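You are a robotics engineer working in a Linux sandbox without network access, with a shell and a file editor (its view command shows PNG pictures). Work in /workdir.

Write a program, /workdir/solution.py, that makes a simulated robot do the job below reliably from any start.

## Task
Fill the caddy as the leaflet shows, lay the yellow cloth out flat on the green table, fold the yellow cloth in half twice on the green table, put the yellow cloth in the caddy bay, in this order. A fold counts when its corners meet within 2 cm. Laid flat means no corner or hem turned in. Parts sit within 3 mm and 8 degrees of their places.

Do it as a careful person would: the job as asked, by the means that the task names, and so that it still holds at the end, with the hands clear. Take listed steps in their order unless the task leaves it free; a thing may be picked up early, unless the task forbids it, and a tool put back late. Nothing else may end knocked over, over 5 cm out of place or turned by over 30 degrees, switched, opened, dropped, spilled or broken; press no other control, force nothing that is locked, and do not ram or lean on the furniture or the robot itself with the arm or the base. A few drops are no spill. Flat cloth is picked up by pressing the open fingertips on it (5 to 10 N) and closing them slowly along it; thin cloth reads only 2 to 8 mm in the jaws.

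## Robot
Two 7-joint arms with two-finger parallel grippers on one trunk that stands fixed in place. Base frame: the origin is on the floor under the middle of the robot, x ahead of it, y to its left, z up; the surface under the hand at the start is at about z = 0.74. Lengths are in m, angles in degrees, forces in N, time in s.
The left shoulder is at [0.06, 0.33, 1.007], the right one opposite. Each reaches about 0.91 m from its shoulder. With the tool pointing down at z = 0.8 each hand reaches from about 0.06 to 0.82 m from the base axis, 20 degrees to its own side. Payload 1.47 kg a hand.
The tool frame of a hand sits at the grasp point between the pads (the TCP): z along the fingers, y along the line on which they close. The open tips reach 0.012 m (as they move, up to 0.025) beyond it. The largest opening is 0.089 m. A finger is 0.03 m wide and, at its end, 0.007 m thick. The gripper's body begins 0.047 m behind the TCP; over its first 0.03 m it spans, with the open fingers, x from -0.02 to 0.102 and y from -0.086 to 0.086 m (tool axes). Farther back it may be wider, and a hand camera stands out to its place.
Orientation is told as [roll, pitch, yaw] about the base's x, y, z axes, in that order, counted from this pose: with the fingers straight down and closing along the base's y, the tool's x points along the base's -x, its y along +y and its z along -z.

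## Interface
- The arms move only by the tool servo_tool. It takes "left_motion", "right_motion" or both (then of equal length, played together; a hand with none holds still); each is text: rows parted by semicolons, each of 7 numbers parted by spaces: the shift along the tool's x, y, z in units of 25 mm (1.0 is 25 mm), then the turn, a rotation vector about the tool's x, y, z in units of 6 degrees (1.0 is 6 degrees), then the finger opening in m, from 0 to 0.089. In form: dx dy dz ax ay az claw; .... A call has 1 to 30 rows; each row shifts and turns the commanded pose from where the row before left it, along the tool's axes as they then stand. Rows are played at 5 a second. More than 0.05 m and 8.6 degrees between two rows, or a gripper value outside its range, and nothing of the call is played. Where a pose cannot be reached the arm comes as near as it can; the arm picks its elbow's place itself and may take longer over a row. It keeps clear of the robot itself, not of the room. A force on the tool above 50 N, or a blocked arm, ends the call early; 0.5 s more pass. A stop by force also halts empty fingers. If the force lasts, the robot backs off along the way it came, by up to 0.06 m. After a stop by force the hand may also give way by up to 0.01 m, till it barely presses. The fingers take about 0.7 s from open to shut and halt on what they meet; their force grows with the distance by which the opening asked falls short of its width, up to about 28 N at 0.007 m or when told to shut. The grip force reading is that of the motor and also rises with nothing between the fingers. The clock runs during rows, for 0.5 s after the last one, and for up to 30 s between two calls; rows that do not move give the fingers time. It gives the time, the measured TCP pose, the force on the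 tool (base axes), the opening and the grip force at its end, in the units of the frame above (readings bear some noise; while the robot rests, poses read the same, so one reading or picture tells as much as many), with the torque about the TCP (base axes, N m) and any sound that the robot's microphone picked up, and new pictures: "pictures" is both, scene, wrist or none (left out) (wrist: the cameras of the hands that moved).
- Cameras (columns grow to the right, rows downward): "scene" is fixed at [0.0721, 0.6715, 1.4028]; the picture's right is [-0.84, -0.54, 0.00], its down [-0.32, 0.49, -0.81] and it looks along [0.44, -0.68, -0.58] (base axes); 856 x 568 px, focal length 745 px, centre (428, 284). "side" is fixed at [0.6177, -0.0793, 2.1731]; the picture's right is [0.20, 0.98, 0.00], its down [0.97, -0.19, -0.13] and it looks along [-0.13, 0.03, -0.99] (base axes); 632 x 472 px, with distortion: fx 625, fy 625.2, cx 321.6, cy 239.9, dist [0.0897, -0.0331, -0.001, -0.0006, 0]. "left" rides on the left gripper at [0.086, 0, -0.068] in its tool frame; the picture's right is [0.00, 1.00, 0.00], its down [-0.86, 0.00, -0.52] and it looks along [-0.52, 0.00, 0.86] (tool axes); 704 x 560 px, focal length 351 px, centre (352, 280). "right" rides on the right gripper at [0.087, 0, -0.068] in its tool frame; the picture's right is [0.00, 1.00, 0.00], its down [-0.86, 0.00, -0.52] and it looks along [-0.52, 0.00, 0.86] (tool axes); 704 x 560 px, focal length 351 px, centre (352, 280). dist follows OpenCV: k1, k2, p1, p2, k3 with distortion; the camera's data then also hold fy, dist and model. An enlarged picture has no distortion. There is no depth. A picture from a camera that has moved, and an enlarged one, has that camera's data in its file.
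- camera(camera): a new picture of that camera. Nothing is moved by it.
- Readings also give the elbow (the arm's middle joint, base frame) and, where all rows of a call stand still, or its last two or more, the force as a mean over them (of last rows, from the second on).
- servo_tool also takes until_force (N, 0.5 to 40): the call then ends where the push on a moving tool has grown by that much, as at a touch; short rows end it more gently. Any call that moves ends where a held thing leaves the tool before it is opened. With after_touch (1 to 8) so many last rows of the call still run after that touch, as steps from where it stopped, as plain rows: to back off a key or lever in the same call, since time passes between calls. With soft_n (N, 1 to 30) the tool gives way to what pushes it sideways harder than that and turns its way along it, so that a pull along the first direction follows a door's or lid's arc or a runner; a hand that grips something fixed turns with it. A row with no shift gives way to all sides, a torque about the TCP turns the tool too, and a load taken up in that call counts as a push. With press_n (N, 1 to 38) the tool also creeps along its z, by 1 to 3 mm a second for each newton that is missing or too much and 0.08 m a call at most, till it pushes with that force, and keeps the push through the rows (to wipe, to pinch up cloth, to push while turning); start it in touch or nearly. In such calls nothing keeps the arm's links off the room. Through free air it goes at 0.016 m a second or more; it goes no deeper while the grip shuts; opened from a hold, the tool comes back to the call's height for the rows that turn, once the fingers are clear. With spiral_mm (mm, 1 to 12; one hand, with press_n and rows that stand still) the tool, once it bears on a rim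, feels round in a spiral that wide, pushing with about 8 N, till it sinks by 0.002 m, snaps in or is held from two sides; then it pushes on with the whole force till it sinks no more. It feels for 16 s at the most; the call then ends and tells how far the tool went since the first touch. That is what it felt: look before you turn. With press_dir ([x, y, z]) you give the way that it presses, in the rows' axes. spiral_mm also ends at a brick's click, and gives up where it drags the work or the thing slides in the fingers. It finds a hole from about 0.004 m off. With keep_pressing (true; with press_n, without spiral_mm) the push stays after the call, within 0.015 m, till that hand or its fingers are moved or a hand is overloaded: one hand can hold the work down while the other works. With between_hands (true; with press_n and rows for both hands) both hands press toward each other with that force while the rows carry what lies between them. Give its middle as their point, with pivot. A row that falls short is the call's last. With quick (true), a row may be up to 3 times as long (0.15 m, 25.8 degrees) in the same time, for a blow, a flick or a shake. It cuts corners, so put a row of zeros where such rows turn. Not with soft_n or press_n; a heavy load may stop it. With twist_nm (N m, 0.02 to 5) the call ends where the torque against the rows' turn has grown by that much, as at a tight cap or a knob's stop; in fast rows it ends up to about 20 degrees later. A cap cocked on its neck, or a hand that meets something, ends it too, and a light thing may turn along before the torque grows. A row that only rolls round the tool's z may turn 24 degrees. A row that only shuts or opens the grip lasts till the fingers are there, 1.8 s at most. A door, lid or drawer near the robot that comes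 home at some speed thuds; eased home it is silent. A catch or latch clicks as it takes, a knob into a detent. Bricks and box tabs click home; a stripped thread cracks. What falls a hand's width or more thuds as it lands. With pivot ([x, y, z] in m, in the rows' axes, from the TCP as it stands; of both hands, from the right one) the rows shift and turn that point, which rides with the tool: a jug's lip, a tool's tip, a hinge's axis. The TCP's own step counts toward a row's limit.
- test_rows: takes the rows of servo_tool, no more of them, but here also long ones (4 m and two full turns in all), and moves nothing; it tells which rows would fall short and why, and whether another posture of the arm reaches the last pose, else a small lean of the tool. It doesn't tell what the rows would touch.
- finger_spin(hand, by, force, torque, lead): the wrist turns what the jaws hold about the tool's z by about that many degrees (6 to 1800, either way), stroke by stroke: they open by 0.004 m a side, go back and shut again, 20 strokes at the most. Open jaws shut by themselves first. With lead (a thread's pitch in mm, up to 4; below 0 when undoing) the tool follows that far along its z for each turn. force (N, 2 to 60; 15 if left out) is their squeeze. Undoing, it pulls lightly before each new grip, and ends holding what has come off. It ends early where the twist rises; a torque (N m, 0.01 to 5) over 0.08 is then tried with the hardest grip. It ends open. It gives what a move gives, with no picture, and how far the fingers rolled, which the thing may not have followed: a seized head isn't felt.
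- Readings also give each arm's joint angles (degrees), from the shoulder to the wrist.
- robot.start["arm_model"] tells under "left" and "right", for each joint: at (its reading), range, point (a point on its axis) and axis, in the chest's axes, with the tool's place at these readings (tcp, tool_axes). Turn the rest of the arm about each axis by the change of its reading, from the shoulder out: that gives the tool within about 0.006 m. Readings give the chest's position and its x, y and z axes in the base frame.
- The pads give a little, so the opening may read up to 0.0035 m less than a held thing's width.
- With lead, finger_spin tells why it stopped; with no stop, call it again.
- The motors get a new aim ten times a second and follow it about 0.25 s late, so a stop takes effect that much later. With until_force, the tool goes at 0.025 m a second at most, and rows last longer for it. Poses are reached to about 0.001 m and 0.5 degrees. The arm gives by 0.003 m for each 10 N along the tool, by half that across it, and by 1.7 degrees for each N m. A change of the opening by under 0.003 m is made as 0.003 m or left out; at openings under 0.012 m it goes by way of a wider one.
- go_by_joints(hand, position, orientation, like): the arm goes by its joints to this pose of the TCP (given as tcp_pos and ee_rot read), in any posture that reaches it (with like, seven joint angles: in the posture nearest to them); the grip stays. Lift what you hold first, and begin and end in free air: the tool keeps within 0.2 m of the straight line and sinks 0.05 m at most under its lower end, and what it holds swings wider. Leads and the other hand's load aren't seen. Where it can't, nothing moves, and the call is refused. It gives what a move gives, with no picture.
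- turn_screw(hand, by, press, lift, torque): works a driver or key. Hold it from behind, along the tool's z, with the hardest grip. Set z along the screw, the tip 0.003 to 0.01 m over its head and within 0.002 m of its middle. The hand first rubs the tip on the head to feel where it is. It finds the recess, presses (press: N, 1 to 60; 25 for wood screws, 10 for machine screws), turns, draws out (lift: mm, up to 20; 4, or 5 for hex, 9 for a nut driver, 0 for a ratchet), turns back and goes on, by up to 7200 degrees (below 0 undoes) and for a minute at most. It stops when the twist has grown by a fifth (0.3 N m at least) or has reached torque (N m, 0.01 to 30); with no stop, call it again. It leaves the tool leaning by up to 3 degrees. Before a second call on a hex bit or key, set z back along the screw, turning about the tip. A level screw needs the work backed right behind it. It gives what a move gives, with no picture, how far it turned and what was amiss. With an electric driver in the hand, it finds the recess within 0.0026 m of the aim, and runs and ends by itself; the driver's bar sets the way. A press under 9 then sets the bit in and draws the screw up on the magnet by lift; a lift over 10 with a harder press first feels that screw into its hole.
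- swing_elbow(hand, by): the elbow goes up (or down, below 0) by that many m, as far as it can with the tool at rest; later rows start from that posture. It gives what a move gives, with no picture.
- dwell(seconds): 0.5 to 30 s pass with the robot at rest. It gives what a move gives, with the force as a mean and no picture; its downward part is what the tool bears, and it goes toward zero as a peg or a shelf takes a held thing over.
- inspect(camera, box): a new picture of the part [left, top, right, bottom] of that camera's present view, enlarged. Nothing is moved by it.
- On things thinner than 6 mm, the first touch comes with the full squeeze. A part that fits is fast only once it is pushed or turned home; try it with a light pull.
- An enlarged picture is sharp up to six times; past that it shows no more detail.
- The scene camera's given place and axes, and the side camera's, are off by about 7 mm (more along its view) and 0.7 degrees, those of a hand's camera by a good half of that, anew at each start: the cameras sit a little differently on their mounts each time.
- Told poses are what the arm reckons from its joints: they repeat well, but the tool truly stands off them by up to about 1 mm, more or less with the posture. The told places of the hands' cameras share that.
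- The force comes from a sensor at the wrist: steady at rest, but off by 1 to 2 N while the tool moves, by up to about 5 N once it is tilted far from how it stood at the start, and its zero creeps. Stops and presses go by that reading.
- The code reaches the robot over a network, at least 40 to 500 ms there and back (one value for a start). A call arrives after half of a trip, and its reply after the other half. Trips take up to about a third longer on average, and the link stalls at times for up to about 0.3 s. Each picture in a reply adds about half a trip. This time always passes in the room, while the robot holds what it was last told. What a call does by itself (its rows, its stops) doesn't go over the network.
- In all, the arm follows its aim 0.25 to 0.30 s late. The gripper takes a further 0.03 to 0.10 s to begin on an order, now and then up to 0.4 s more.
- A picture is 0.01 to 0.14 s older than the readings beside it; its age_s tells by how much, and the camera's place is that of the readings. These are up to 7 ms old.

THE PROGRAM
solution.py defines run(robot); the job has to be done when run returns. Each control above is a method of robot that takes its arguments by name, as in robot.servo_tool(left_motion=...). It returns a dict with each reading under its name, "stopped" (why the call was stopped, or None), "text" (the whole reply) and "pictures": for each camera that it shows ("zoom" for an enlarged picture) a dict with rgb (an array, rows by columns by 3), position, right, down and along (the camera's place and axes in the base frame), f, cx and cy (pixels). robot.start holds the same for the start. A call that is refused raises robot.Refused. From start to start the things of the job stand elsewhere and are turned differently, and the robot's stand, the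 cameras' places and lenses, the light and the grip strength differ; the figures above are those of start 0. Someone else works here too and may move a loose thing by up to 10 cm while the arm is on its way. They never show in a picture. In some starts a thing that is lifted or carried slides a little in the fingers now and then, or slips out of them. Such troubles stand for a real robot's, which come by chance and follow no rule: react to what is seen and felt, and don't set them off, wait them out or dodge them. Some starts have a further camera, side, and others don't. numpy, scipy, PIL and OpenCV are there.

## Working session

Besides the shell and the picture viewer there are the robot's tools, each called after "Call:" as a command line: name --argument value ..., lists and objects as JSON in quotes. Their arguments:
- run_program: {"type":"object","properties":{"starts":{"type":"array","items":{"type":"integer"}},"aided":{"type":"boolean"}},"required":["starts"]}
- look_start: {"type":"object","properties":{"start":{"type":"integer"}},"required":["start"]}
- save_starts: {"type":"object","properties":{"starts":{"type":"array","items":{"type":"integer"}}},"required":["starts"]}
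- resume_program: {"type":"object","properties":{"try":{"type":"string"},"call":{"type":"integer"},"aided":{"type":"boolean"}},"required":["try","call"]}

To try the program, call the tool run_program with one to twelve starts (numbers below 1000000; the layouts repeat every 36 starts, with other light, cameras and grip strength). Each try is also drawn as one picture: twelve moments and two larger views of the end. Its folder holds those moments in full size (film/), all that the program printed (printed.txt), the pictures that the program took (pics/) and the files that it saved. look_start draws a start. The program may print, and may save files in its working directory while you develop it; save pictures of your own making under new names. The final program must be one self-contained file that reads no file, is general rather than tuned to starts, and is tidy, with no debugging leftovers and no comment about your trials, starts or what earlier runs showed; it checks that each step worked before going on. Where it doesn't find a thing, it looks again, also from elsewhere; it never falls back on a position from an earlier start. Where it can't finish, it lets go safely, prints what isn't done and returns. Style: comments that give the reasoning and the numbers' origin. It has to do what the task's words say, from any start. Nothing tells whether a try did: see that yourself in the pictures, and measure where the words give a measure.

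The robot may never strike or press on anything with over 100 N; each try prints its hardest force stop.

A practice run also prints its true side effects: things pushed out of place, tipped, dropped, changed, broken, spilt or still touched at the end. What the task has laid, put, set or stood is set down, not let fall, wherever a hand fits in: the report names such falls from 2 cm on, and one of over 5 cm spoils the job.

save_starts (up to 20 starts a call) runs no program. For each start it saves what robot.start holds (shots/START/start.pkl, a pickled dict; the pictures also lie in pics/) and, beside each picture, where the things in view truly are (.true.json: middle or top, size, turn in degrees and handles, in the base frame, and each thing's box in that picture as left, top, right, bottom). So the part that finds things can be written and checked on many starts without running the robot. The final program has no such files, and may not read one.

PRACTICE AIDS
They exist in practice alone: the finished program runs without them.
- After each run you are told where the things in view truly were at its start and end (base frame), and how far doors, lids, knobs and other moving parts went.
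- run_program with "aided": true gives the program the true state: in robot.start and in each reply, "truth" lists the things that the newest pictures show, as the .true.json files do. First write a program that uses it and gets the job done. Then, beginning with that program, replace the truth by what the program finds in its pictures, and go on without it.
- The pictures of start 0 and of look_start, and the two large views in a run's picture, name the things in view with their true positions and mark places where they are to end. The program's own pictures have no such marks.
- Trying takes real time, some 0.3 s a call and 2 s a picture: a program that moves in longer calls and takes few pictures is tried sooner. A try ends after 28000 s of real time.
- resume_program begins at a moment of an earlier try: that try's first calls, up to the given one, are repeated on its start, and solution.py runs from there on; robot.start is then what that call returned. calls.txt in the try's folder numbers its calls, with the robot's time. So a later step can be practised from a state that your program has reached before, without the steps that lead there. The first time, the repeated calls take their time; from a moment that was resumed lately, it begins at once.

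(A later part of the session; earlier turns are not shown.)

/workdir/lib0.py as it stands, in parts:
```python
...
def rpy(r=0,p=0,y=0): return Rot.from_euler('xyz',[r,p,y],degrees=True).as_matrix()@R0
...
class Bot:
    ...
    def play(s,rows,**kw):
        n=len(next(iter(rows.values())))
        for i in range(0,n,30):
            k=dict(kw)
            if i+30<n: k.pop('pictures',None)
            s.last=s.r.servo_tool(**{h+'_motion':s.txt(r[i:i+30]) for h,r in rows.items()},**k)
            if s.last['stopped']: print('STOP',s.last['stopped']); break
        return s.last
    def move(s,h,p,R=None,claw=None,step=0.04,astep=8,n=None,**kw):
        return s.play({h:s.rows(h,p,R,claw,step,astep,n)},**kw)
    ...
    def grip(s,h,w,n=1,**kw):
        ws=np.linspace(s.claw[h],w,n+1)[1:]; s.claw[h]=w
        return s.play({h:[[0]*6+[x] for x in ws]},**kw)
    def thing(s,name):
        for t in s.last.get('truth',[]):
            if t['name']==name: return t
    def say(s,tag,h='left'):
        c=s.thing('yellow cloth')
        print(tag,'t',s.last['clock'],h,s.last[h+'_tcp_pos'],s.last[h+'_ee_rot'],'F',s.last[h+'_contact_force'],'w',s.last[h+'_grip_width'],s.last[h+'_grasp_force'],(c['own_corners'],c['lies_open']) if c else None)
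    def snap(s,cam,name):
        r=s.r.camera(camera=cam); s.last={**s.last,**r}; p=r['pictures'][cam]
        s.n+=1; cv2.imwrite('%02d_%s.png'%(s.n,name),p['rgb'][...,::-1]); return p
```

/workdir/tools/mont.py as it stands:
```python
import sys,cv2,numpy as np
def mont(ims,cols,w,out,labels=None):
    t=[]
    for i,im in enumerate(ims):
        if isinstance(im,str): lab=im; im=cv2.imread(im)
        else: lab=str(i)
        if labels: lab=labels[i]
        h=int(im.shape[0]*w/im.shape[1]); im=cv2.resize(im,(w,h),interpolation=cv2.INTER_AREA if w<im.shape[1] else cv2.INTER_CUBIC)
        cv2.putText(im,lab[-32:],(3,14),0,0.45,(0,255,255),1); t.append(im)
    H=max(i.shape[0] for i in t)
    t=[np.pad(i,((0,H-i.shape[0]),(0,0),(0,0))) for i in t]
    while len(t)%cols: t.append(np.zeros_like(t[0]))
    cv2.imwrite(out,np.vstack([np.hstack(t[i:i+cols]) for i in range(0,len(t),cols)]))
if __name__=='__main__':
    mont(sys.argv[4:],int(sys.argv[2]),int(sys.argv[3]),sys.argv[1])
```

Call:
run_program --starts '[0]' --aided true

```text
start 0: the program ran to its end; ended at 38 s after 20 calls; force stops 0; side effects: shine cloth is still touched; picture: runs/004_start0/film.png
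truly, at the start (base frame, m): black cream jar middle [0.624, -0.269, 0.765], turned 148.0 degrees; brown cream jar middle [0.366, -0.242, 0.765], turned 126.0 degrees; red cream jar middle [0.53, -0.237, 0.765], turned -140.0 degrees; round dauber middle [0.543, -0.324, 0.775], turned -176.0 degrees; small cleaner bottle middle [0.306, -0.398, 0.796], turned -63.0 degrees; proofing spray can middle [0.452, -0.28, 0.801], turned -170.0 degrees; suede rubber pack middle [0.471, -0.421, 0.77], turned 37.0 degrees; lace pack middle [0.381, -0.323, 0.776], turned -64.0 degrees; yellow cloth middle [0.435, 0.275, 0.761], its own corners [[0.502, 0.338, 0.75], [0.496, 0.23, 0.741], [0.489, 0.199, 0.741], [0.344, 0.357, 0.741]], 23% lying open; green table top [0.62, 0.08, 0.74], turned -90.0 degrees; caddy bay top [0.422, -0.06, 0.746], turned -90.0 degrees; wooden caddy middle [0.48, -0.06, 0.758], turned -90.0 degrees
truly, at the end (base frame, m): black cream jar middle [0.624, -0.269, 0.765], turned 148.0 degrees; brown cream jar middle [0.366, -0.242, 0.765], turned 126.0 degrees; red cream jar middle [0.53, -0.237, 0.765], turned -140.0 degrees; round dauber middle [0.543, -0.324, 0.775], turned -176.0 degrees; small cleaner bottle middle [0.306, -0.398, 0.796], turned -63.0 degrees; proofing spray can middle [0.452, -0.28, 0.801], turned -170.0 degrees; suede rubber pack middle [0.471, -0.421, 0.77], turned 37.0 degrees; lace pack middle [0.381, -0.323, 0.776], turned -64.0 degrees; yellow cloth middle [0.43, 0.315, 0.753], its own corners [[0.498, 0.28, 0.741], [0.421, 0.491, 0.743], [0.366, 0.416, 0.741], [0.413, 0.143, 0.765]], 43% lying open; green table top [0.62, 0.08, 0.74], turned -90.0 degrees; caddy bay top [0.422, -0.06, 0.746], turned -90.0 degrees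; wooden caddy middle [0.48, -0.06, 0.758], turned -90.0 degrees; leaflet middle [0.82, -0.129, 0.873], turned -96.0 degrees
r t 3.5 right [0.4001, -0.1005, 0.9995] [-0.7, 73.4, -90.7] F [0.2, 0.8, 0.9] w 0.0887 0.0 ([[0.502, 0.338, 0.75], [0.496, 0.23, 0.741], [0.489, 0.199, 0.741], [0.344, 0.357, 0.741]], 0.23)
STOP stopped in row 1 (left hand): the force on the tool changed by as much as was asked; the commanded pose now lies on the row's line, as far along as the tool got
touch t 9.3 left [0.3622, 0.3355, 0.7671] [-0.2, 0.0, 44.9] F [0.3, 0.5, 1.7] w 0.0405 0.0 ([[0.502, 0.34, 0.746], [0.496, 0.23, 0.741], [0.482, 0.211, 0.741], [0.347, 0.36, 0.741]], 0.22)
pinch t 17.9 left [0.3646, 0.3345, 0.7671] [-0.1, -0.3, 45.2] F [0.5, 0.3, 6.7] w 0.0025 10.2 ([[0.503, 0.344, 0.745], [0.495, 0.23, 0.741], [0.463, 0.227, 0.741], [0.357, 0.348, 0.741]], 0.22)
clock: 17.9
left_tcp_pos: [0.3646, 0.3345, 0.7671]
left_ee_rot: [-0.1, -0.3, 45.2]
left_contact_force: [0.5, 0.3, 6.7]
left_mean force: [0.49, -0.15, 6.75]
left_torque: [0.03, -0.05, -0.01]
left_grip_width: 0.0025
left_grasp_force: 10.2
left_joint angles: [23.6, -5.0, -25.9, 162.9, -6.4, 21.5, -131.0]
left_elbow: [0.0889, 0.3422, 1.303]
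right_tcp_pos: [0.4001, -0.1004, 0.9997]
right_ee_rot: [-0.2, 73.3, -90.1]
right_contact_force: [0.0, 0.5, 0.7]
right_mean force: [0.02, 0.57, 0.67]
right_torque: [-0.12, -0.01, 0.01]
right_grip_width: 0.0887
right_grasp_force: 0.1
right_joint angles: [81.7, -49.5, -70.3, 151.6, 44.5, 36.9, -112.4]
right_elbow: [0.0781, -0.546, 1.211]
left joints allow a turn about the tool's z of: [40.0, -310.0]
chest position: [-0.0, -0.0001, 1.0072]
chest axes: [[1.0, 0.0, 0.0001], [0.0, 1.0, 0.0001], [-0.0001, -0.0001, 1.0]]
lift t 19.5 left [0.3598, 0.3366, 0.7967] [-0.1, 0.1, 45.2] F [0.4, 0.1, 0.4] w 0.0027 10.2 ([[0.502, 0.342, 0.746], [0.495, 0.23, 0.741], [0.475, 0.219, 0.741], [0.354, 0.349, 0.764]], 0.23)
hang t 22.9 left [0.4198, 0.2979, 1.2201] [0.1, -0.2, 44.7] F [0.1, 0.0, -0.3] w 0.0027 10.1 ([[0.414, 0.201, 0.968], [0.415, 0.335, 0.825], [0.407, 0.33, 0.937], [0.414, 0.309, 1.185]], 0.13)
hang t 26.9 left [0.42, 0.3003, 1.2201] [0.2, -0.2, 135.0] F [0.1, -0.1, -0.1] w 0.0027 10.6 ([[0.507, 0.293, 0.964], [0.392, 0.306, 0.822], [0.378, 0.29, 0.936], [0.41, 0.293, 1.185]], 0.13)
drag t 36.6 left [0.4222, 0.1496, 0.8] [0.3, 0.1, 134.9] F [-0.2, 0.2, 0.2] w 0.0027 10.3 ([[0.498, 0.28, 0.741], [0.421, 0.491, 0.743], [0.366, 0.416, 0.741], [0.413, 0.143, 0.765]], 0.43)
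```

```bash
cd /workdir; d=$(ls -d runs/* | tail -1); ls $d; python3 tools/mont.py v/a.png 3 600 $d/[0-9]*.png
```

```text
01_above.png
02_touch.png
03_pinch.png
04_lift.png
05_hang.png
06_hang.png
07_hang.png
08_drag.png
09_drag.png
calls.txt
film
film.png
pics
printed.txt
solution.py
```

View /workdir/v/a.png

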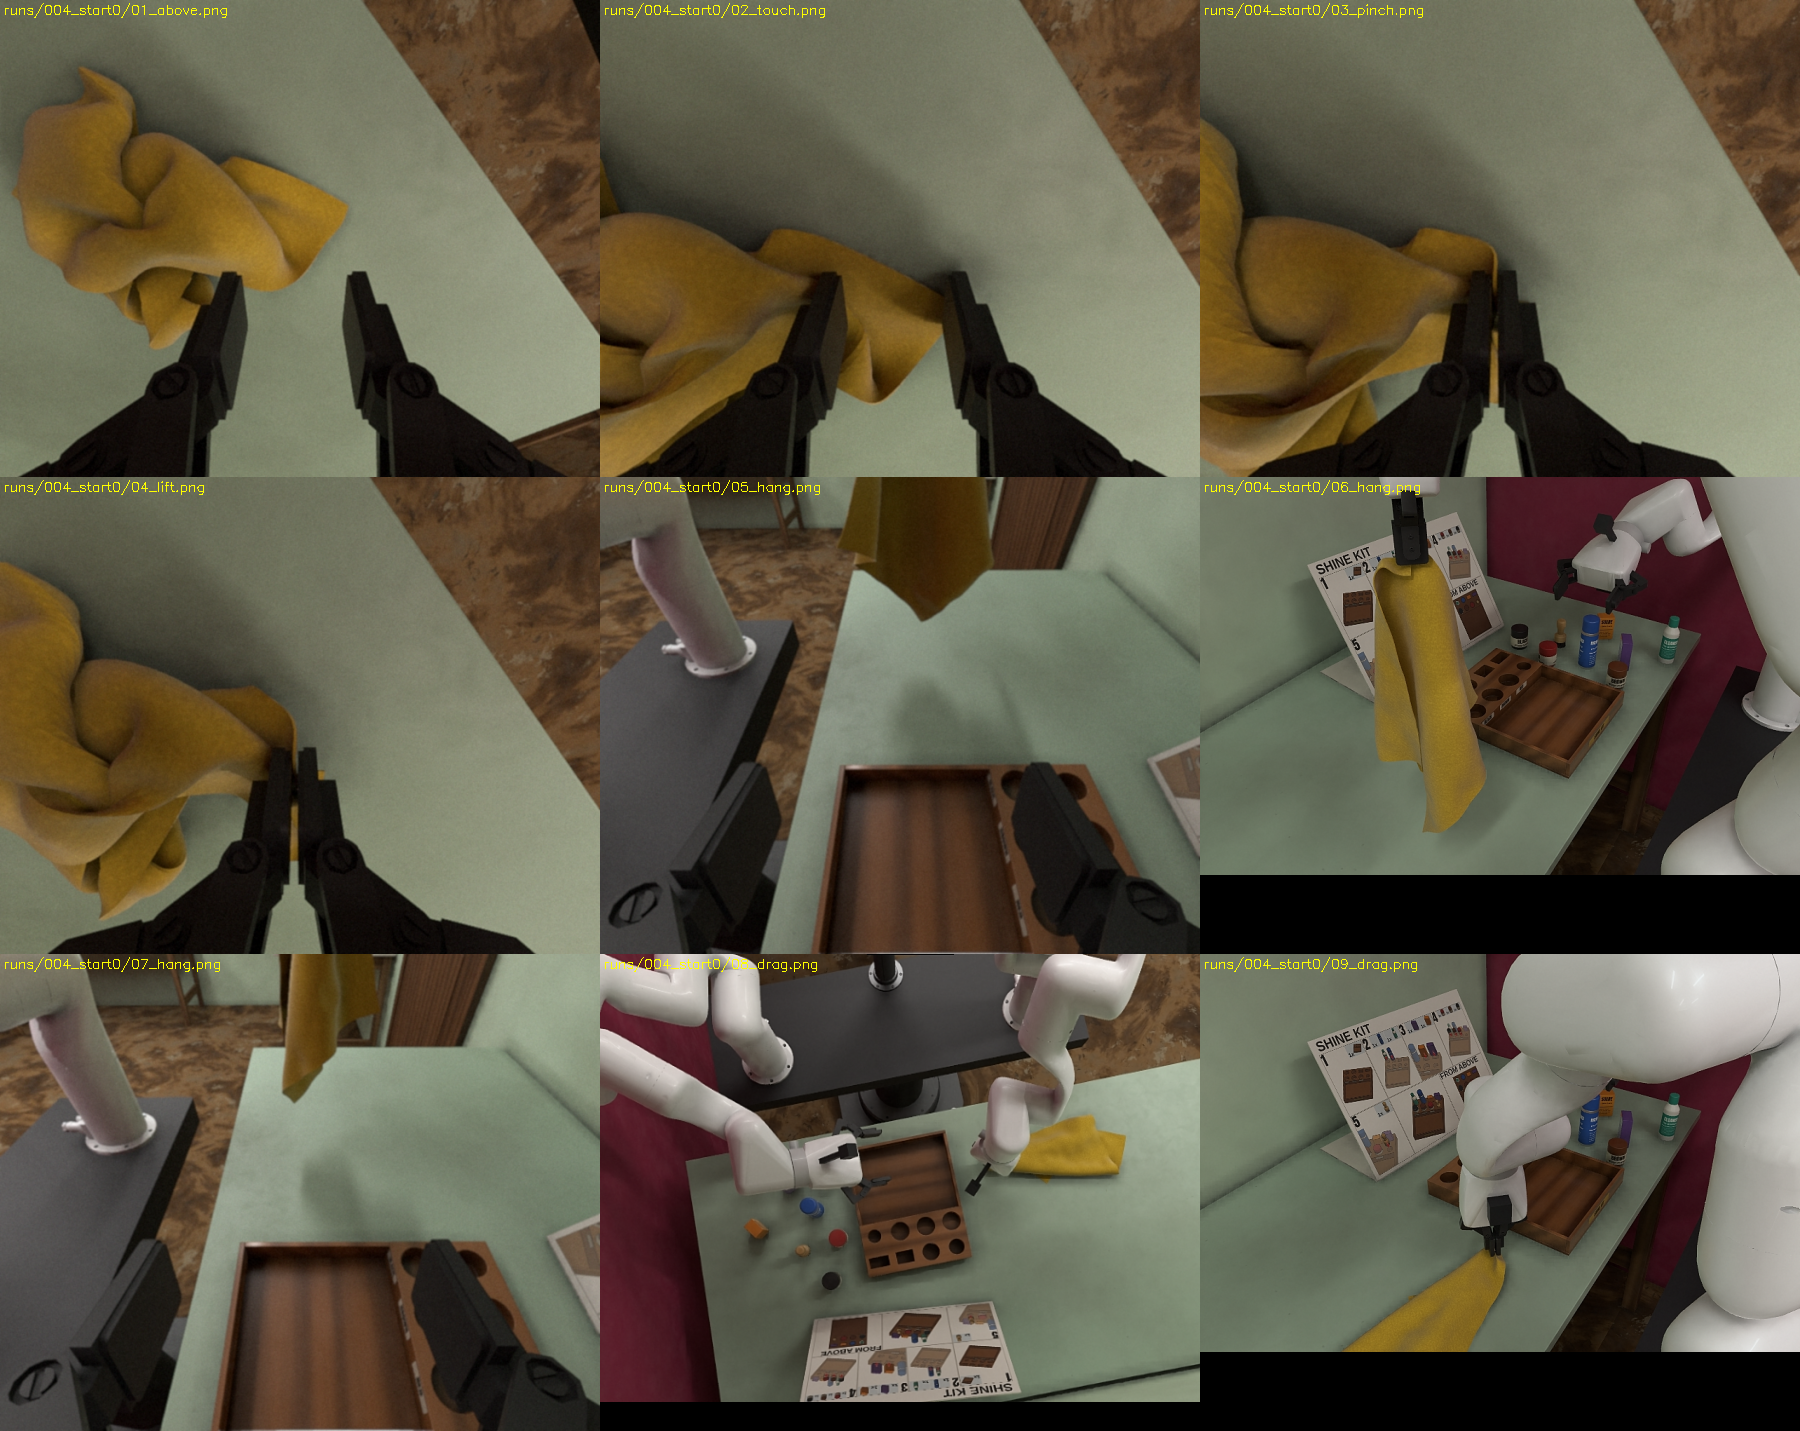

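```bash
cd /workdir; cat lib0.py > solution.py; cat >> solution.py <<'E'
def run(robot):
    b=Bot(robot)
    c=b.thing('yellow cloth'); cad=np.array(b.thing('wooden caddy')['centre'])
    ctr=np.array(c['centre']); oc=np.array(c['own_corners'])
    d=np.linalg.norm(oc[:,:2]-ctr[:2],axis=1)-5*(oc[:,2]-0.74)
    k=oc[np.argmax(d)]; u=(ctr-k)[:2]; u/=np.linalg.norm(u)
    p=k[:2]+u*0.02
    yaw=(np.degrees(np.arctan2(u[1],u[0]))-90+10)%180-10
    b.move('left',[p[0],p[1],0.87],rpy(0,0,yaw),claw=0.04); b.snap('left','above')
    b.move('left',[p[0],p[1],0.775]); 
    r=b.play({'left':[[0]*6+[0.04]]*3+[[0]*6+[w] for w in np.linspace(0.04,0,9)[1:]]},press_n=7); b.claw['left']=0; b.say('pinch')
    x=cad[0]-0.02
    b.move('left',[x,cad[1]+0.22,1.2],rpy(0,0,0));  b.say('hang')
    b.move('left',[x,cad[1]+0.22,1.14]);
    b.move('left',[x,cad[1]+0.62,0.78],step=0.03); b.say('drag')
    b.grip('left',0.04)
    b.move('left',[x,cad[1]+0.62,0.83]);
    b.move('left',[x+0.0,cad[1]+0.42,1.05],rpy(0,25,0),claw=0.089); b.snap('left','top'); b.say('end')
E
```

```text
(no output)
```

Call:
run_program --starts '[1,2,4,6,7,8,10,12]' --aided true

```text
start 1: the program ran to its end; ended at 25 s after 11 calls; force stops 0; side effects: none; picture: runs/005_start1/film.png
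truly, at the start (base frame, m): black cream jar middle [0.573, -0.269, 0.765], turned -172.0 degrees; brown cream jar middle [0.263, -0.174, 0.765], turned 69.0 degrees; red cream jar middle [0.678, -0.154, 0.765], turned 44.0 degrees; round dauber middle [0.604, -0.112, 0.775], turned 142.0 degrees; small cleaner bottle middle [0.417, -0.19, 0.796], turned -79.0 degrees; proofing spray can middle [0.48, -0.108, 0.801], turned 58.0 degrees; suede rubber pack middle [0.312, -0.285, 0.77], turned -115.0 degrees; lace pack middle [0.336, -0.128, 0.776], turned -49.0 degrees; yellow cloth middle [0.51, 0.366, 0.76], its own corners [[0.557, 0.44, 0.741], [0.567, 0.345, 0.741], [0.588, 0.327, 0.741], [0.411, 0.407, 0.741]], 21% lying open; green table top [0.57, 0.23, 0.74], turned -90.0 degrees; caddy bay top [0.373, 0.09, 0.746], turned -90.0 degrees; wooden caddy middle [0.43, 0.09, 0.758], turned -90.0 degrees; leaflet middle [0.763, 0.126, 0.873], turned -92.0 degrees
truly, at the end (base frame, m): black cream jar middle [0.573, -0.269, 0.765], turned -172.0 degrees; brown cream jar middle [0.263, -0.174, 0.765], turned 69.0 degrees; red cream jar middle [0.678, -0.154, 0.765], turned 44.0 degrees; round dauber middle [0.604, -0.112, 0.775], turned 142.0 degrees; small cleaner bottle middle [0.417, -0.19, 0.796], turned -79.0 degrees; proofing spray can middle [0.48, -0.108, 0.801], turned 58.0 degrees; suede rubber pack middle [0.312, -0.285, 0.77], turned -115.0 degrees; lace pack middle [0.336, -0.128, 0.776], turned -49.0 degrees; yellow cloth middle [0.4, 0.556, 0.749], its own corners [[0.545, 0.484, 0.741], [0.349, 0.405, 0.746], [0.429, 0.52, 0.742], [0.4, 0.711, 0.741]], 51% lying open; green table top [0.57, 0.23, 0.74], turned -90.0 degrees; caddy bay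 top [0.373, 0.09, 0.746], turned -90.0 degrees; wooden caddy middle [0.43, 0.09, 0.758], turned -90.0 degrees
pinch t 12.2 left [0.4315, 0.3996, 0.7676] [-0.5, 0.1, 67.5] F [0.3, 0.3, 7.1] w 0.0087 13.9 ([[0.558, 0.44, 0.741], [0.568, 0.346, 0.743], [0.57, 0.348, 0.745], [0.43, 0.405, 0.741]], 0.2)
hang t 15.2 left [0.411, 0.3073, 1.1966] [0.3, 0.1, 0.1] F [-0.1, -0.2, 0.5] w 0.0053 3.8 ([[0.453, 0.247, 0.947], [0.37, 0.294, 0.854], [0.423, 0.331, 0.997], [0.416, 0.309, 1.17]], 0.14)
drag t 20.3 left [0.4114, 0.6669, 0.8173] [0.1, 0.4, 0.2] F [-0.1, -0.2, 0.3] w 0.0053 4.2 ([[0.509, 0.475, 0.787], [0.351, 0.404, 0.747], [0.428, 0.52, 0.742], [0.417, 0.669, 0.791]], 0.44)
end t 24.6 left [0.4092, 0.5094, 1.0502] [0.0, 24.6, 0.1] F [-0.1, 0.5, 0.2] w 0.0887 0.1 ([[0.545, 0.484, 0.741], [0.349, 0.405, 0.746], [0.429, 0.52, 0.742], [0.4, 0.711, 0.741]], 0.51)

start 2: the program ran to its end; ended at 27 s after 11 calls; force stops 0; side effects: none; picture: runs/005_start2/film.png
truly, at the start (base frame, m): black cream jar middle [0.367, -0.265, 0.765], turned 18.0 degrees; brown cream jar middle [0.514, -0.305, 0.765], turned 97.0 degrees; red cream jar middle [0.658, -0.263, 0.765], turned 54.0 degrees; round dauber middle [0.448, -0.36, 0.775], turned -120.0 degrees; small cleaner bottle middle [0.388, -0.186, 0.796], turned -15.0 degrees; proofing spray can middle [0.64, -0.188, 0.801], turned 159.0 degrees; suede rubber pack middle [0.633, -0.384, 0.77], turned -20.0 degrees; lace pack middle [0.519, -0.23, 0.776], turned 81.0 degrees; yellow cloth middle [0.561, 0.349, 0.76], its own corners [[0.613, 0.41, 0.759], [0.606, 0.337, 0.743], [0.629, 0.33, 0.774], [0.449, 0.409, 0.741]], 23% lying open; green table top [0.67, 0.13, 0.74], turned -90.0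 degrees; caddy bay top [0.472, -0.01, 0.746], turned -90.0 degrees; wooden caddy middle [0.53, -0.01, 0.758], turned -90.0 degrees
truly, at the end (base frame, m): black cream jar middle [0.367, -0.265, 0.765], turned 18.0 degrees; brown cream jar middle [0.514, -0.305, 0.765], turned 97.0 degrees; red cream jar middle [0.658, -0.263, 0.765], turned 54.0 degrees; round dauber middle [0.448, -0.36, 0.775], turned -120.0 degrees; small cleaner bottle middle [0.388, -0.186, 0.796], turned -15.0 degrees; proofing spray can middle [0.64, -0.188, 0.801], turned 159.0 degrees; suede rubber pack middle [0.633, -0.384, 0.77], turned -20.0 degrees; lace pack middle [0.519, -0.23, 0.776], turned 81.0 degrees; yellow cloth middle [0.553, 0.352, 0.759], its own corners [[0.614, 0.412, 0.758], [0.605, 0.337, 0.744], [0.617, 0.335, 0.78], [0.442, 0.418, 0.741]], 24% lying open; green table top [0.67, 0.13, 0.74], turned -90.0 degrees; caddy bay top [0.472, -0.01, 0.746], turned -90.0 degrees; wooden caddy middle [0.53, -0.01, 0.758], turned -90.0 degrees
pinch t 13.7 left [0.4691, 0.3983, 0.7674] [-0.4, -0.2, 61.8] F [1.3, -0.4, 7.2] w 0.0061 3.5 ([[0.614, 0.413, 0.758], [0.605, 0.337, 0.744], [0.616, 0.337, 0.78], [0.445, 0.419, 0.743]], 0.23)
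STOP stopped in row 3 (left hand): the held thing left the tool; the commanded pose is now the measured one
hang t 15.1 left [0.4772, 0.3549, 0.8644] [0.0, 0.1, 47.5] F [0.5, -0.2, -0.1] w 0.0 19.1 ([[0.614, 0.412, 0.758], [0.605, 0.337, 0.744], [0.617, 0.335, 0.78], [0.442, 0.418, 0.741]], 0.24)
drag t 21.9 left [0.5112, 0.6094, 0.7804] [0.0, 0.3, 47.4] F [0.7, -0.3, 0.0] w 0.0 19.3 ([[0.614, 0.412, 0.758], [0.605, 0.337, 0.744], [0.617, 0.335, 0.78], [0.442, 0.418, 0.741]], 0.24)
end t 27.1 left [0.5099, 0.4094, 1.0501] [-0.1, 24.7, -0.3] F [0.2, 0.0, 0.2] w 0.089 0.1 ([[0.614, 0.412, 0.758], [0.605, 0.337, 0.744], [0.617, 0.335, 0.78], [0.442, 0.418, 0.741]], 0.24)

start 4: the program ran to its end; ended at 26 s after 11 calls; force stops 0; side effects: none; picture: runs/005_start4/film.png
truly, at the start (base frame, m): black cream jar middle [0.709, -0.33, 0.765], turned 37.0 degrees; brown cream jar middle [0.546, -0.434, 0.765], turned -55.0 degrees; red cream jar middle [0.545, -0.255, 0.765], turned 145.0 degrees; round dauber middle [0.456, -0.385, 0.775], turned 169.0 degrees; small cleaner bottle middle [0.335, -0.383, 0.796], turned -45.0 degrees; proofing spray can middle [0.455, -0.264, 0.801], turned -47.0 degrees; suede rubber pack middle [0.38, -0.258, 0.77], turned -13.0 degrees; lace pack middle [0.345, -0.331, 0.776], turned 2.0 degrees; yellow cloth middle [0.448, 0.281, 0.762], its own corners [[0.52, 0.339, 0.758], [0.501, 0.234, 0.743], [0.492, 0.206, 0.741], [0.376, 0.383, 0.747]], 21% lying open; green table top [0.62, 0.08, 0.74], turned -90.0 degrees; caddy bay top [0.422, -0.06, 0.746], turned -90.0 degrees; wooden caddy middle [0.48, -0.06, 0.758], turned -90.0 degrees; leaflet middle [0.839, -0.057, 0.873], turned -93.0 degrees
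truly, at the end (base frame, m): black cream jar middle [0.709, -0.33, 0.765], turned 37.0 degrees; brown cream jar middle [0.546, -0.434, 0.765], turned -55.0 degrees; red cream jar middle [0.545, -0.255, 0.765], turned 145.0 degrees; round dauber middle [0.456, -0.385, 0.775], turned 169.0 degrees; small cleaner bottle middle [0.335, -0.383, 0.796], turned -45.0 degrees; proofing spray can middle [0.455, -0.264, 0.801], turned -47.0 degrees; suede rubber pack middle [0.38, -0.258, 0.77], turned -13.0 degrees; lace pack middle [0.345, -0.331, 0.776], turned 2.0 degrees; yellow cloth middle [0.489, 0.397, 0.748], its own corners [[0.403, 0.316, 0.741], [0.612, 0.243, 0.741], [0.345, 0.364, 0.741], [0.47, 0.587, 0.747]], 50% lying open; green table top [0.62, 0.08, 0.74], turned -90.0 degrees; caddy bay top [0.422, -0.06, 0.746], turned -90.0 degrees; wooden caddy middle [0.48, -0.06, 0.758], turned -90.0 degrees
pinch t 11.9 left [0.3891, 0.3668, 0.767] [0.0, -0.1, 35.3] F [0.3, 0.8, 6.0] w 0.0048 8.4 ([[0.523, 0.341, 0.754], [0.501, 0.234, 0.743], [0.491, 0.225, 0.744], [0.394, 0.372, 0.746]], 0.21)
hang t 15.9 left [0.4595, 0.1613, 1.1968] [0.0, -0.1, 0.1] F [-0.2, 0.0, -0.1] w 0.0037 4.7 ([[0.404, 0.201, 0.92], [0.497, 0.122, 0.814], [0.46, 0.118, 0.947], [0.467, 0.162, 1.176]], 0.13)
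drag t 21.9 left [0.4595, 0.5605, 0.7805] [-0.3, 0.0, 0.0] F [0.1, -0.2, 0.1] w 0.0037 4.6 ([[0.403, 0.316, 0.741], [0.612, 0.243, 0.741], [0.345, 0.364, 0.741], [0.467, 0.562, 0.76]], 0.5)
end t 26.3 left [0.4605, 0.3596, 1.0496] [0.2, 25.0, -0.1] F [1.5, 0.5, 0.6] w 0.0888 0.0 ([[0.403, 0.316, 0.741], [0.612, 0.243, 0.741], [0.345, 0.364, 0.741], [0.47, 0.587, 0.747]], 0.5)

start 6: the program ran to its end; ended at 26 s after 11 calls; force stops 0; side effects: none; picture: runs/005_start6/film.png
truly, at the start (base frame, m): black cream jar middle [0.418, -0.271, 0.765], turned 148.0 degrees; brown cream jar middle [0.678, -0.32, 0.765], turned -176.0 degrees; red cream jar middle [0.332, -0.266, 0.765], turned 14.0 degrees; round dauber middle [0.433, -0.364, 0.775], turned 174.0 degrees; small cleaner bottle middle [0.49, -0.225, 0.796], turned 109.0 degrees; proofing spray can middle [0.497, -0.42, 0.801], turned 29.0 degrees; suede rubber pack middle [0.715, -0.374, 0.77], turned -177.0 degrees; lace pack middle [0.56, -0.242, 0.776], turned -108.0 degrees; yellow cloth middle [0.539, 0.249, 0.762], its own corners [[0.585, 0.314, 0.755], [0.585, 0.235, 0.742], [0.622, 0.224, 0.76], [0.417, 0.285, 0.741]], 20% lying open; green table top [0.67, 0.08, 0.74], turned -90.0 degrees; caddy bay top [0.472, -0.06, 0.746], turned -90.0 degrees; wooden caddy middle [0.53, -0.06, 0.758], turned -90.0 degrees; leaflet middle [0.848, -0.035, 0.873], turned -84.0 degrees
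truly, at the end (base frame, m): black cream jar middle [0.418, -0.271, 0.765], turned 148.0 degrees; brown cream jar middle [0.678, -0.32, 0.765], turned -176.0 degrees; red cream jar middle [0.332, -0.266, 0.765], turned 14.0 degrees; round dauber middle [0.433, -0.364, 0.775], turned 174.0 degrees; small cleaner bottle middle [0.49, -0.225, 0.796], turned 109.0 degrees; proofing spray can middle [0.497, -0.42, 0.801], turned 29.0 degrees; suede rubber pack middle [0.715, -0.374, 0.77], turned -177.0 degrees; lace pack middle [0.56, -0.242, 0.776], turned -108.0 degrees; yellow cloth middle [0.518, 0.404, 0.747], its own corners [[0.566, 0.28, 0.741], [0.485, 0.237, 0.742], [0.582, 0.468, 0.741], [0.512, 0.5, 0.741]], 43% lying open; green table top [0.67, 0.08, 0.74], turned -90.0 degrees; caddy bay top [0.472, -0.06, 0.746], turned -90.0 degrees; wooden caddy middle [0.53, -0.06, 0.758], turned -90.0 degrees; leaflet middle [0.848, -0.035, 0.873], turned -84.0 degrees
pinch t 13.1 left [0.438, 0.2797, 0.7678] [-0.3, -0.3, 73.5] F [0.0, 0.1, 7.2] w 0.0044 8.0 ([[0.588, 0.314, 0.756], [0.584, 0.235, 0.743], [0.611, 0.231, 0.777], [0.413, 0.289, 0.742]], 0.2)
hang t 16.1 left [0.5115, 0.1617, 1.1967] [-0.2, 0.3, -0.2] F [-0.1, 0.5, -0.1] w 0.0028 2.7 ([[0.582, 0.178, 0.882], [0.502, 0.132, 0.827], [0.541, 0.219, 0.992], [0.512, 0.221, 1.132]], 0.11)
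drag t 21.2 left [0.5101, 0.5605, 0.7792] [-0.3, 0.3, -0.1] F [0.2, -0.2, 0.2] w 0.0028 2.9 ([[0.566, 0.281, 0.741], [0.485, 0.237, 0.742], [0.582, 0.468, 0.741], [0.512, 0.502, 0.741]], 0.43)
end t 25.7 left [0.5113, 0.3592, 1.0497] [0.3, 25.0, 0.3] F [-0.7, 0.6, 0.0] w 0.0888 0.1 ([[0.566, 0.28, 0.741], [0.485, 0.237, 0.742], [0.582, 0.468, 0.741], [0.512, 0.5, 0.741]], 0.43)

start 7: the program ran to its end; ended at 32 s after 11 calls; force stops 0; side effects: none; picture: runs/005_start7/film.png
truly, at the start (base frame, m): black cream jar middle [0.753, -0.417, 0.765], turned -43.0 degrees; brown cream jar middle [0.573, -0.312, 0.765], turned 8.0 degrees; red cream jar middle [0.492, -0.282, 0.765], turned -3.0 degrees; round dauber middle [0.656, -0.288, 0.775], turned 33.0 degrees; small cleaner bottle middle [0.624, -0.225, 0.796], turned 40.0 degrees; proofing spray can middle [0.725, -0.269, 0.801], turned -159.0 degrees; suede rubber pack middle [0.466, -0.369, 0.77], turned -104.0 degrees; lace pack middle [0.74, -0.342, 0.776], turned 3.0 degrees; yellow cloth middle [0.527, 0.28, 0.763], its own corners [[0.587, 0.342, 0.75], [0.581, 0.257, 0.742], [0.591, 0.266, 0.742], [0.407, 0.335, 0.747]], 21% lying open; green table top [0.72, 0.08, 0.74], turned -90.0 degrees; caddy bay top [0.522, -0.06, 0.746], turned -90.0 degrees; wooden caddy middle [0.58, -0.06, 0.758], turned -90.0 degrees; leaflet middle [0.894, -0.085, 0.873], turned -83.0 degrees
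truly, at the end (base frame, m): black cream jar middle [0.753, -0.417, 0.765], turned -43.0 degrees; brown cream jar middle [0.573, -0.312, 0.765], turned 8.0 degrees; red cream jar middle [0.492, -0.282, 0.765], turned -3.0 degrees; round dauber middle [0.656, -0.288, 0.775], turned 33.0 degrees; small cleaner bottle middle [0.624, -0.225, 0.796], turned 40.0 degrees; proofing spray can middle [0.725, -0.269, 0.801], turned -159.0 degrees; suede rubber pack middle [0.466, -0.369, 0.77], turned -104.0 degrees; lace pack middle [0.74, -0.342, 0.776], turned 3.0 degrees; yellow cloth middle [0.565, 0.408, 0.75], its own corners [[0.538, 0.357, 0.741], [0.575, 0.231, 0.745], [0.521, 0.342, 0.762], [0.558, 0.589, 0.741]], 47% lying open; green table top [0.72, 0.08, 0.74], turned -90.0 degrees; caddy bay top [0.522, -0.06, 0.746], turned -90.0 degrees; wooden caddy middle [0.58, -0.06, 0.758], turned -90.0 degrees; leaflet middle [0.894, -0.085, 0.873], turned -83.0 degrees
pinch t 14.8 left [0.4288, 0.326, 0.7662] [-0.6, -0.1, 65.4] F [0.9, -0.1, 7.2] w 0.0063 9.4 ([[0.588, 0.345, 0.75], [0.581, 0.257, 0.744], [0.586, 0.272, 0.754], [0.425, 0.32, 0.741]], 0.21)
hang t 18.6 left [0.5613, 0.1593, 1.1958] [0.2, 0.3, 0.0] F [-0.1, 0.0, 0.0] w 0.0044 27.5 ([[0.537, 0.191, 0.922], [0.541, 0.139, 0.819], [0.542, 0.112, 0.966], [0.556, 0.161, 1.171]], 0.13)
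drag t 24.8 left [0.5604, 0.5587, 0.7796] [0.1, 0.4, 0.1] F [-0.2, -0.3, 0.4] w 0.0044 28.1 ([[0.538, 0.357, 0.741], [0.575, 0.231, 0.746], [0.521, 0.343, 0.763], [0.555, 0.561, 0.754]], 0.46)
end t 31.4 left [0.5597, 0.3614, 1.0499] [0.0, 25.1, 0.1] F [-0.3, 0.1, -0.1] w 0.0888 0.0 ([[0.538, 0.357, 0.741], [0.575, 0.231, 0.745], [0.521, 0.342, 0.762], [0.558, 0.589, 0.741]], 0.47)

start 8: the program ran to its end; ended at 26 s after 11 calls; force stops 0; side effects: none; picture: runs/005_start8/film.png
truly, at the start (base frame, m): black cream jar middle [0.507, -0.466, 0.765], turned -96.0 degrees; brown cream jar middle [0.629, -0.282, 0.765], turned 105.0 degrees; red cream jar middle [0.484, -0.369, 0.765], turned 172.0 degrees; round dauber middle [0.414, -0.407, 0.775], turned -100.0 degrees; small cleaner bottle middle [0.674, -0.501, 0.796], turned 134.0 degrees; proofing spray can middle [0.733, -0.423, 0.801], turned -83.0 degrees; suede rubber pack middle [0.422, -0.34, 0.77], turned -175.0 degrees; lace pack middle [0.673, -0.42, 0.776], turned 57.0 degrees; yellow cloth middle [0.581, 0.231, 0.762], its own corners [[0.641, 0.308, 0.745], [0.622, 0.219, 0.741], [0.644, 0.213, 0.746], [0.448, 0.263, 0.748]], 21% lying open; green table top [0.67, 0.03, 0.74], turned -90.0 degrees; caddy bay top [0.472, -0.11, 0.746], turned -90.0 degrees; wooden caddy middle [0.53, -0.11, 0.758], turned -90.0 degrees
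truly, at the end (base frame, m): black cream jar middle [0.507, -0.466, 0.765], turned -96.0 degrees; brown cream jar middle [0.629, -0.282, 0.765], turned 105.0 degrees; red cream jar middle [0.484, -0.369, 0.765], turned 172.0 degrees; round dauber middle [0.414, -0.407, 0.775], turned -100.0 degrees; small cleaner bottle middle [0.674, -0.501, 0.796], turned 134.0 degrees; proofing spray can middle [0.733, -0.423, 0.801], turned -83.0 degrees; suede rubber pack middle [0.422, -0.34, 0.77], turned -175.0 degrees; lace pack middle [0.673, -0.42, 0.776], turned 57.0 degrees; yellow cloth middle [0.526, 0.358, 0.752], its own corners [[0.515, 0.299, 0.741], [0.504, 0.173, 0.752], [0.427, 0.39, 0.741], [0.537, 0.532, 0.741]], 46% lying open; green table top [0.67, 0.03, 0.74], turned -90.0 degrees; caddy bay top [0.472, -0.11, 0.746], turned -90.0 degrees
pinch t 12.4 left [0.4698, 0.2579, 0.7668] [-0.3, -0.1, 76.6] F [1.3, 0.3, 7.0] w 0.0032 7.3 ([[0.645, 0.304, 0.743], [0.622, 0.219, 0.742], [0.642, 0.211, 0.762], [0.477, 0.284, 0.761]], 0.22)
hang t 15.6 left [0.51, 0.1104, 1.1956] [0.0, 0.6, 0.0] F [0.1, -0.1, -0.3] w 0.0032 6.6 ([[0.505, 0.12, 0.918], [0.514, 0.045, 0.824], [0.444, 0.073, 0.95], [0.537, 0.11, 1.19]], 0.14)
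drag t 21.3 left [0.5138, 0.5098, 0.7804] [-0.2, 0.3, 0.1] F [-0.1, -0.3, 0.4] w 0.0032 6.9 ([[0.515, 0.299, 0.741], [0.504, 0.174, 0.753], [0.427, 0.39, 0.741], [0.541, 0.509, 0.775]], 0.45)
end t 26.1 left [0.5096, 0.3103, 1.0496] [0.0, 25.0, 0.0] F [-0.8, -0.3, -0.4] w 0.0884 0.1 ([[0.515, 0.299, 0.741], [0.504, 0.173, 0.752], [0.427, 0.39, 0.741], [0.537, 0.532, 0.741]], 0.46)

start 10: the program ran to its end; ended at 26 s after 11 calls; force stops 0; side effects: none; picture: runs/005_start10/film.png
truly, at the start (base frame, m): black cream jar middle [0.67, -0.421, 0.765], turned 136.0 degrees; brown cream jar middle [0.455, -0.289, 0.765], turned 56.0 degrees; red cream jar middle [0.367, -0.279, 0.765], turned -143.0 degrees; round dauber middle [0.576, -0.37, 0.775], turned -34.0 degrees; small cleaner bottle middle [0.685, -0.349, 0.796], turned 38.0 degrees; proofing spray can middle [0.499, -0.412, 0.801], turned -108.0 degrees; suede rubber pack middle [0.624, -0.289, 0.77], turned -96.0 degrees; lace pack middle [0.443, -0.351, 0.776], turned -164.0 degrees; yellow cloth middle [0.523, 0.193, 0.76], its own corners [[0.569, 0.258, 0.755], [0.576, 0.184, 0.742], [0.587, 0.166, 0.748], [0.406, 0.228, 0.741]], 21% lying open; green table top [0.67, 0.03, 0.74], turned -90.0 degrees; caddy bay top [0.472, -0.11, 0.746], turned -90.0 degrees; wooden caddy middle [0.53, -0.11, 0.758], turned -90.0 degrees
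truly, at the end (base frame, m): black cream jar middle [0.67, -0.421, 0.765], turned 136.0 degrees; brown cream jar middle [0.455, -0.289, 0.765], turned 56.0 degrees; red cream jar middle [0.367, -0.279, 0.765], turned -143.0 degrees; round dauber middle [0.576, -0.37, 0.775], turned -34.0 degrees; small cleaner bottle middle [0.685, -0.349, 0.796], turned 38.0 degrees; proofing spray can middle [0.499, -0.412, 0.801], turned -108.0 degrees; suede rubber pack middle [0.624, -0.289, 0.77], turned -96.0 degrees; lace pack middle [0.443, -0.351, 0.776], turned -164.0 degrees; yellow cloth middle [0.517, 0.333, 0.747], its own corners [[0.35, 0.308, 0.741], [0.536, 0.184, 0.741], [0.534, 0.325, 0.741], [0.526, 0.53, 0.741]], 75% lying open; green table top [0.67, 0.03, 0.74], turned -90.0 degrees; caddy bay top [0.472, -0.11, 0.746], turned -90.0 degrees
pinch t 12.6 left [0.427, 0.2216, 0.7674] [-0.5, -0.3, 73.2] F [0.3, -0.2, 6.3] w 0.0044 4.2 ([[0.572, 0.257, 0.751], [0.575, 0.184, 0.744], [0.576, 0.168, 0.758], [0.417, 0.232, 0.741]], 0.21)
hang t 15.7 left [0.5123, 0.111, 1.1961] [0.0, 0.7, 0.0] F [-0.1, -0.1, -0.2] w 0.0019 27.4 ([[0.505, 0.015, 0.938], [0.507, 0.166, 0.797], [0.659, 0.111, 0.934], [0.524, 0.119, 1.162]], 0.16)
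drag t 21.2 left [0.5115, 0.5092, 0.7788] [0.0, 0.7, 0.1] F [-0.2, -0.1, 0.2] w 0.0019 28.0 ([[0.351, 0.307, 0.741], [0.536, 0.184, 0.741], [0.533, 0.325, 0.741], [0.523, 0.518, 0.745]], 0.73)
end t 25.6 left [0.5097, 0.3118, 1.05] [-0.2, 24.9, 0.0] F [-0.6, 0.4, 0.0] w 0.0888 0.1 ([[0.35, 0.308, 0.741], [0.536, 0.184, 0.741], [0.534, 0.325, 0.741], [0.526, 0.53, 0.741]], 0.75)

start 12: the program ran to its end; ended at 26 s after 11 calls; force stops 0; side effects: none; picture: runs/005_start12/film.png
truly, at the start (base frame, m): black cream jar middle [0.804, -0.425, 0.765], turned 168.0 degrees; brown cream jar middle [0.54, -0.301, 0.765], turned 88.0 degrees; red cream jar middle [0.636, -0.335, 0.765], turned 30.0 degrees; round dauber middle [0.474, -0.336, 0.775], turned -173.0 degrees; small cleaner bottle middle [0.404, -0.414, 0.796], turned -71.0 degrees; proofing spray can middle [0.554, -0.459, 0.801], turned -133.0 degrees; suede rubber pack middle [0.461, -0.446, 0.77], turned 75.0 degrees; lace pack middle [0.703, -0.271, 0.776], turned 176.0 degrees; yellow cloth middle [0.628, 0.207, 0.759], its own corners [[0.697, 0.29, 0.748], [0.675, 0.187, 0.741], [0.687, 0.128, 0.742], [0.52, 0.276, 0.741]], 27% lying open; green table top [0.67, 0.03, 0.74], turned -90.0 degrees; caddy bay top [0.472, -0.11, 0.746], turned -90.0 degrees; wooden caddy middle [0.53, -0.11, 0.758], turned -90.0 degrees
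truly, at the end (base frame, m): black cream jar middle [0.804, -0.425, 0.765], turned 168.0 degrees; brown cream jar middle [0.54, -0.301, 0.765], turned 88.0 degrees; red cream jar middle [0.636, -0.335, 0.765], turned 30.0 degrees; round dauber middle [0.474, -0.336, 0.775], turned -173.0 degrees; small cleaner bottle middle [0.404, -0.414, 0.796], turned -71.0 degrees; proofing spray can middle [0.554, -0.459, 0.801], turned -133.0 degrees; suede rubber pack middle [0.461, -0.446, 0.77], turned 75.0 degrees; lace pack middle [0.703, -0.271, 0.776], turned 176.0 degrees; yellow cloth middle [0.485, 0.349, 0.752], its own corners [[0.509, 0.313, 0.741], [0.443, 0.218, 0.745], [0.408, 0.348, 0.741], [0.512, 0.514, 0.741]], 40% lying open; green table top [0.67, 0.03, 0.74], turned -90.0 degrees; caddy bay top [0.472, -0.11, 0.746], turned -90.0 degrees; wooden caddy middle [0.53, -0.11, 0.758], turned -90.0 degrees
pinch t 12.9 left [0.5382, 0.2639, 0.7678] [-0.5, 0.0, 57.4] F [0.3, -0.3, 6.9] w 0.0072 4.8 ([[0.697, 0.297, 0.742], [0.675, 0.187, 0.741], [0.686, 0.129, 0.741], [0.523, 0.272, 0.743]], 0.28)
hang t 15.9 left [0.5119, 0.1082, 1.1956] [0.4, 0.6, -0.1] F [0.1, 0.3, -0.4] w 0.0024 27.7 ([[0.498, 0.129, 0.903], [0.457, 0.112, 0.815], [0.445, 0.104, 0.943], [0.507, 0.126, 1.162]], 0.13)
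drag t 21.2 left [0.5105, 0.5092, 0.7799] [0.3, 0.5, 0.0] F [0.1, -0.4, 0.1] w 0.0024 27.6 ([[0.509, 0.313, 0.741], [0.443, 0.218, 0.745], [0.408, 0.348, 0.743], [0.505, 0.516, 0.741]], 0.39)
end t 25.5 left [0.5102, 0.3103, 1.0502] [-0.2, 24.8, 0.0] F [-1.2, 0.6, -0.3] w 0.0884 0.0 ([[0.509, 0.313, 0.741], [0.443, 0.218, 0.745], [0.408, 0.348, 0.741], [0.512, 0.514, 0.741]], 0.4)
```

```bash
cd /workdir; ls -ld --time-style=full-iso runs/*; python3 tools/mont.py v/a.png 4 480 $(ls -d runs/* | tail -8 | sed 's#$#/01_above.png#') $(ls -d runs/* | tail -8 | sed 's#$#/02_top.png#')
```

```text
drwxr-xr-x 4 agent agent 4096 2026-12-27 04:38:25.223064895 +0000 runs/003_start0
drwxr-xr-x 4 agent agent 4096 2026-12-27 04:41:56.491071427 +0000 runs/004_start0
drwxr-xr-x 4 agent agent 4096 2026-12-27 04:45:28.035077968 +0000 runs/005_start1
drwxr-xr-x 4 agent agent 4096 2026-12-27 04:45:26.463077920 +0000 runs/005_start10
drwxr-xr-x 4 agent agent 4096 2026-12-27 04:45:28.747077990 +0000 runs/005_start12
drwxr-xr-x 4 agent agent 4096 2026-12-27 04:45:04.427077238 +0000 runs/005_start2
drwxr-xr-x 4 agent agent 4096 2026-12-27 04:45:28.987077998 +0000 runs/005_start4
drwxr-xr-x 4 agent agent 4096 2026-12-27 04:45:55.239078809 +0000 runs/005_start6
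drwxr-xr-x 4 agent agent 4096 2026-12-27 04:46:02.319079028 +0000 runs/005_start7
drwxr-xr-x 4 agent agent 4096 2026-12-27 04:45:25.759077898 +0000 runs/005_start8
```

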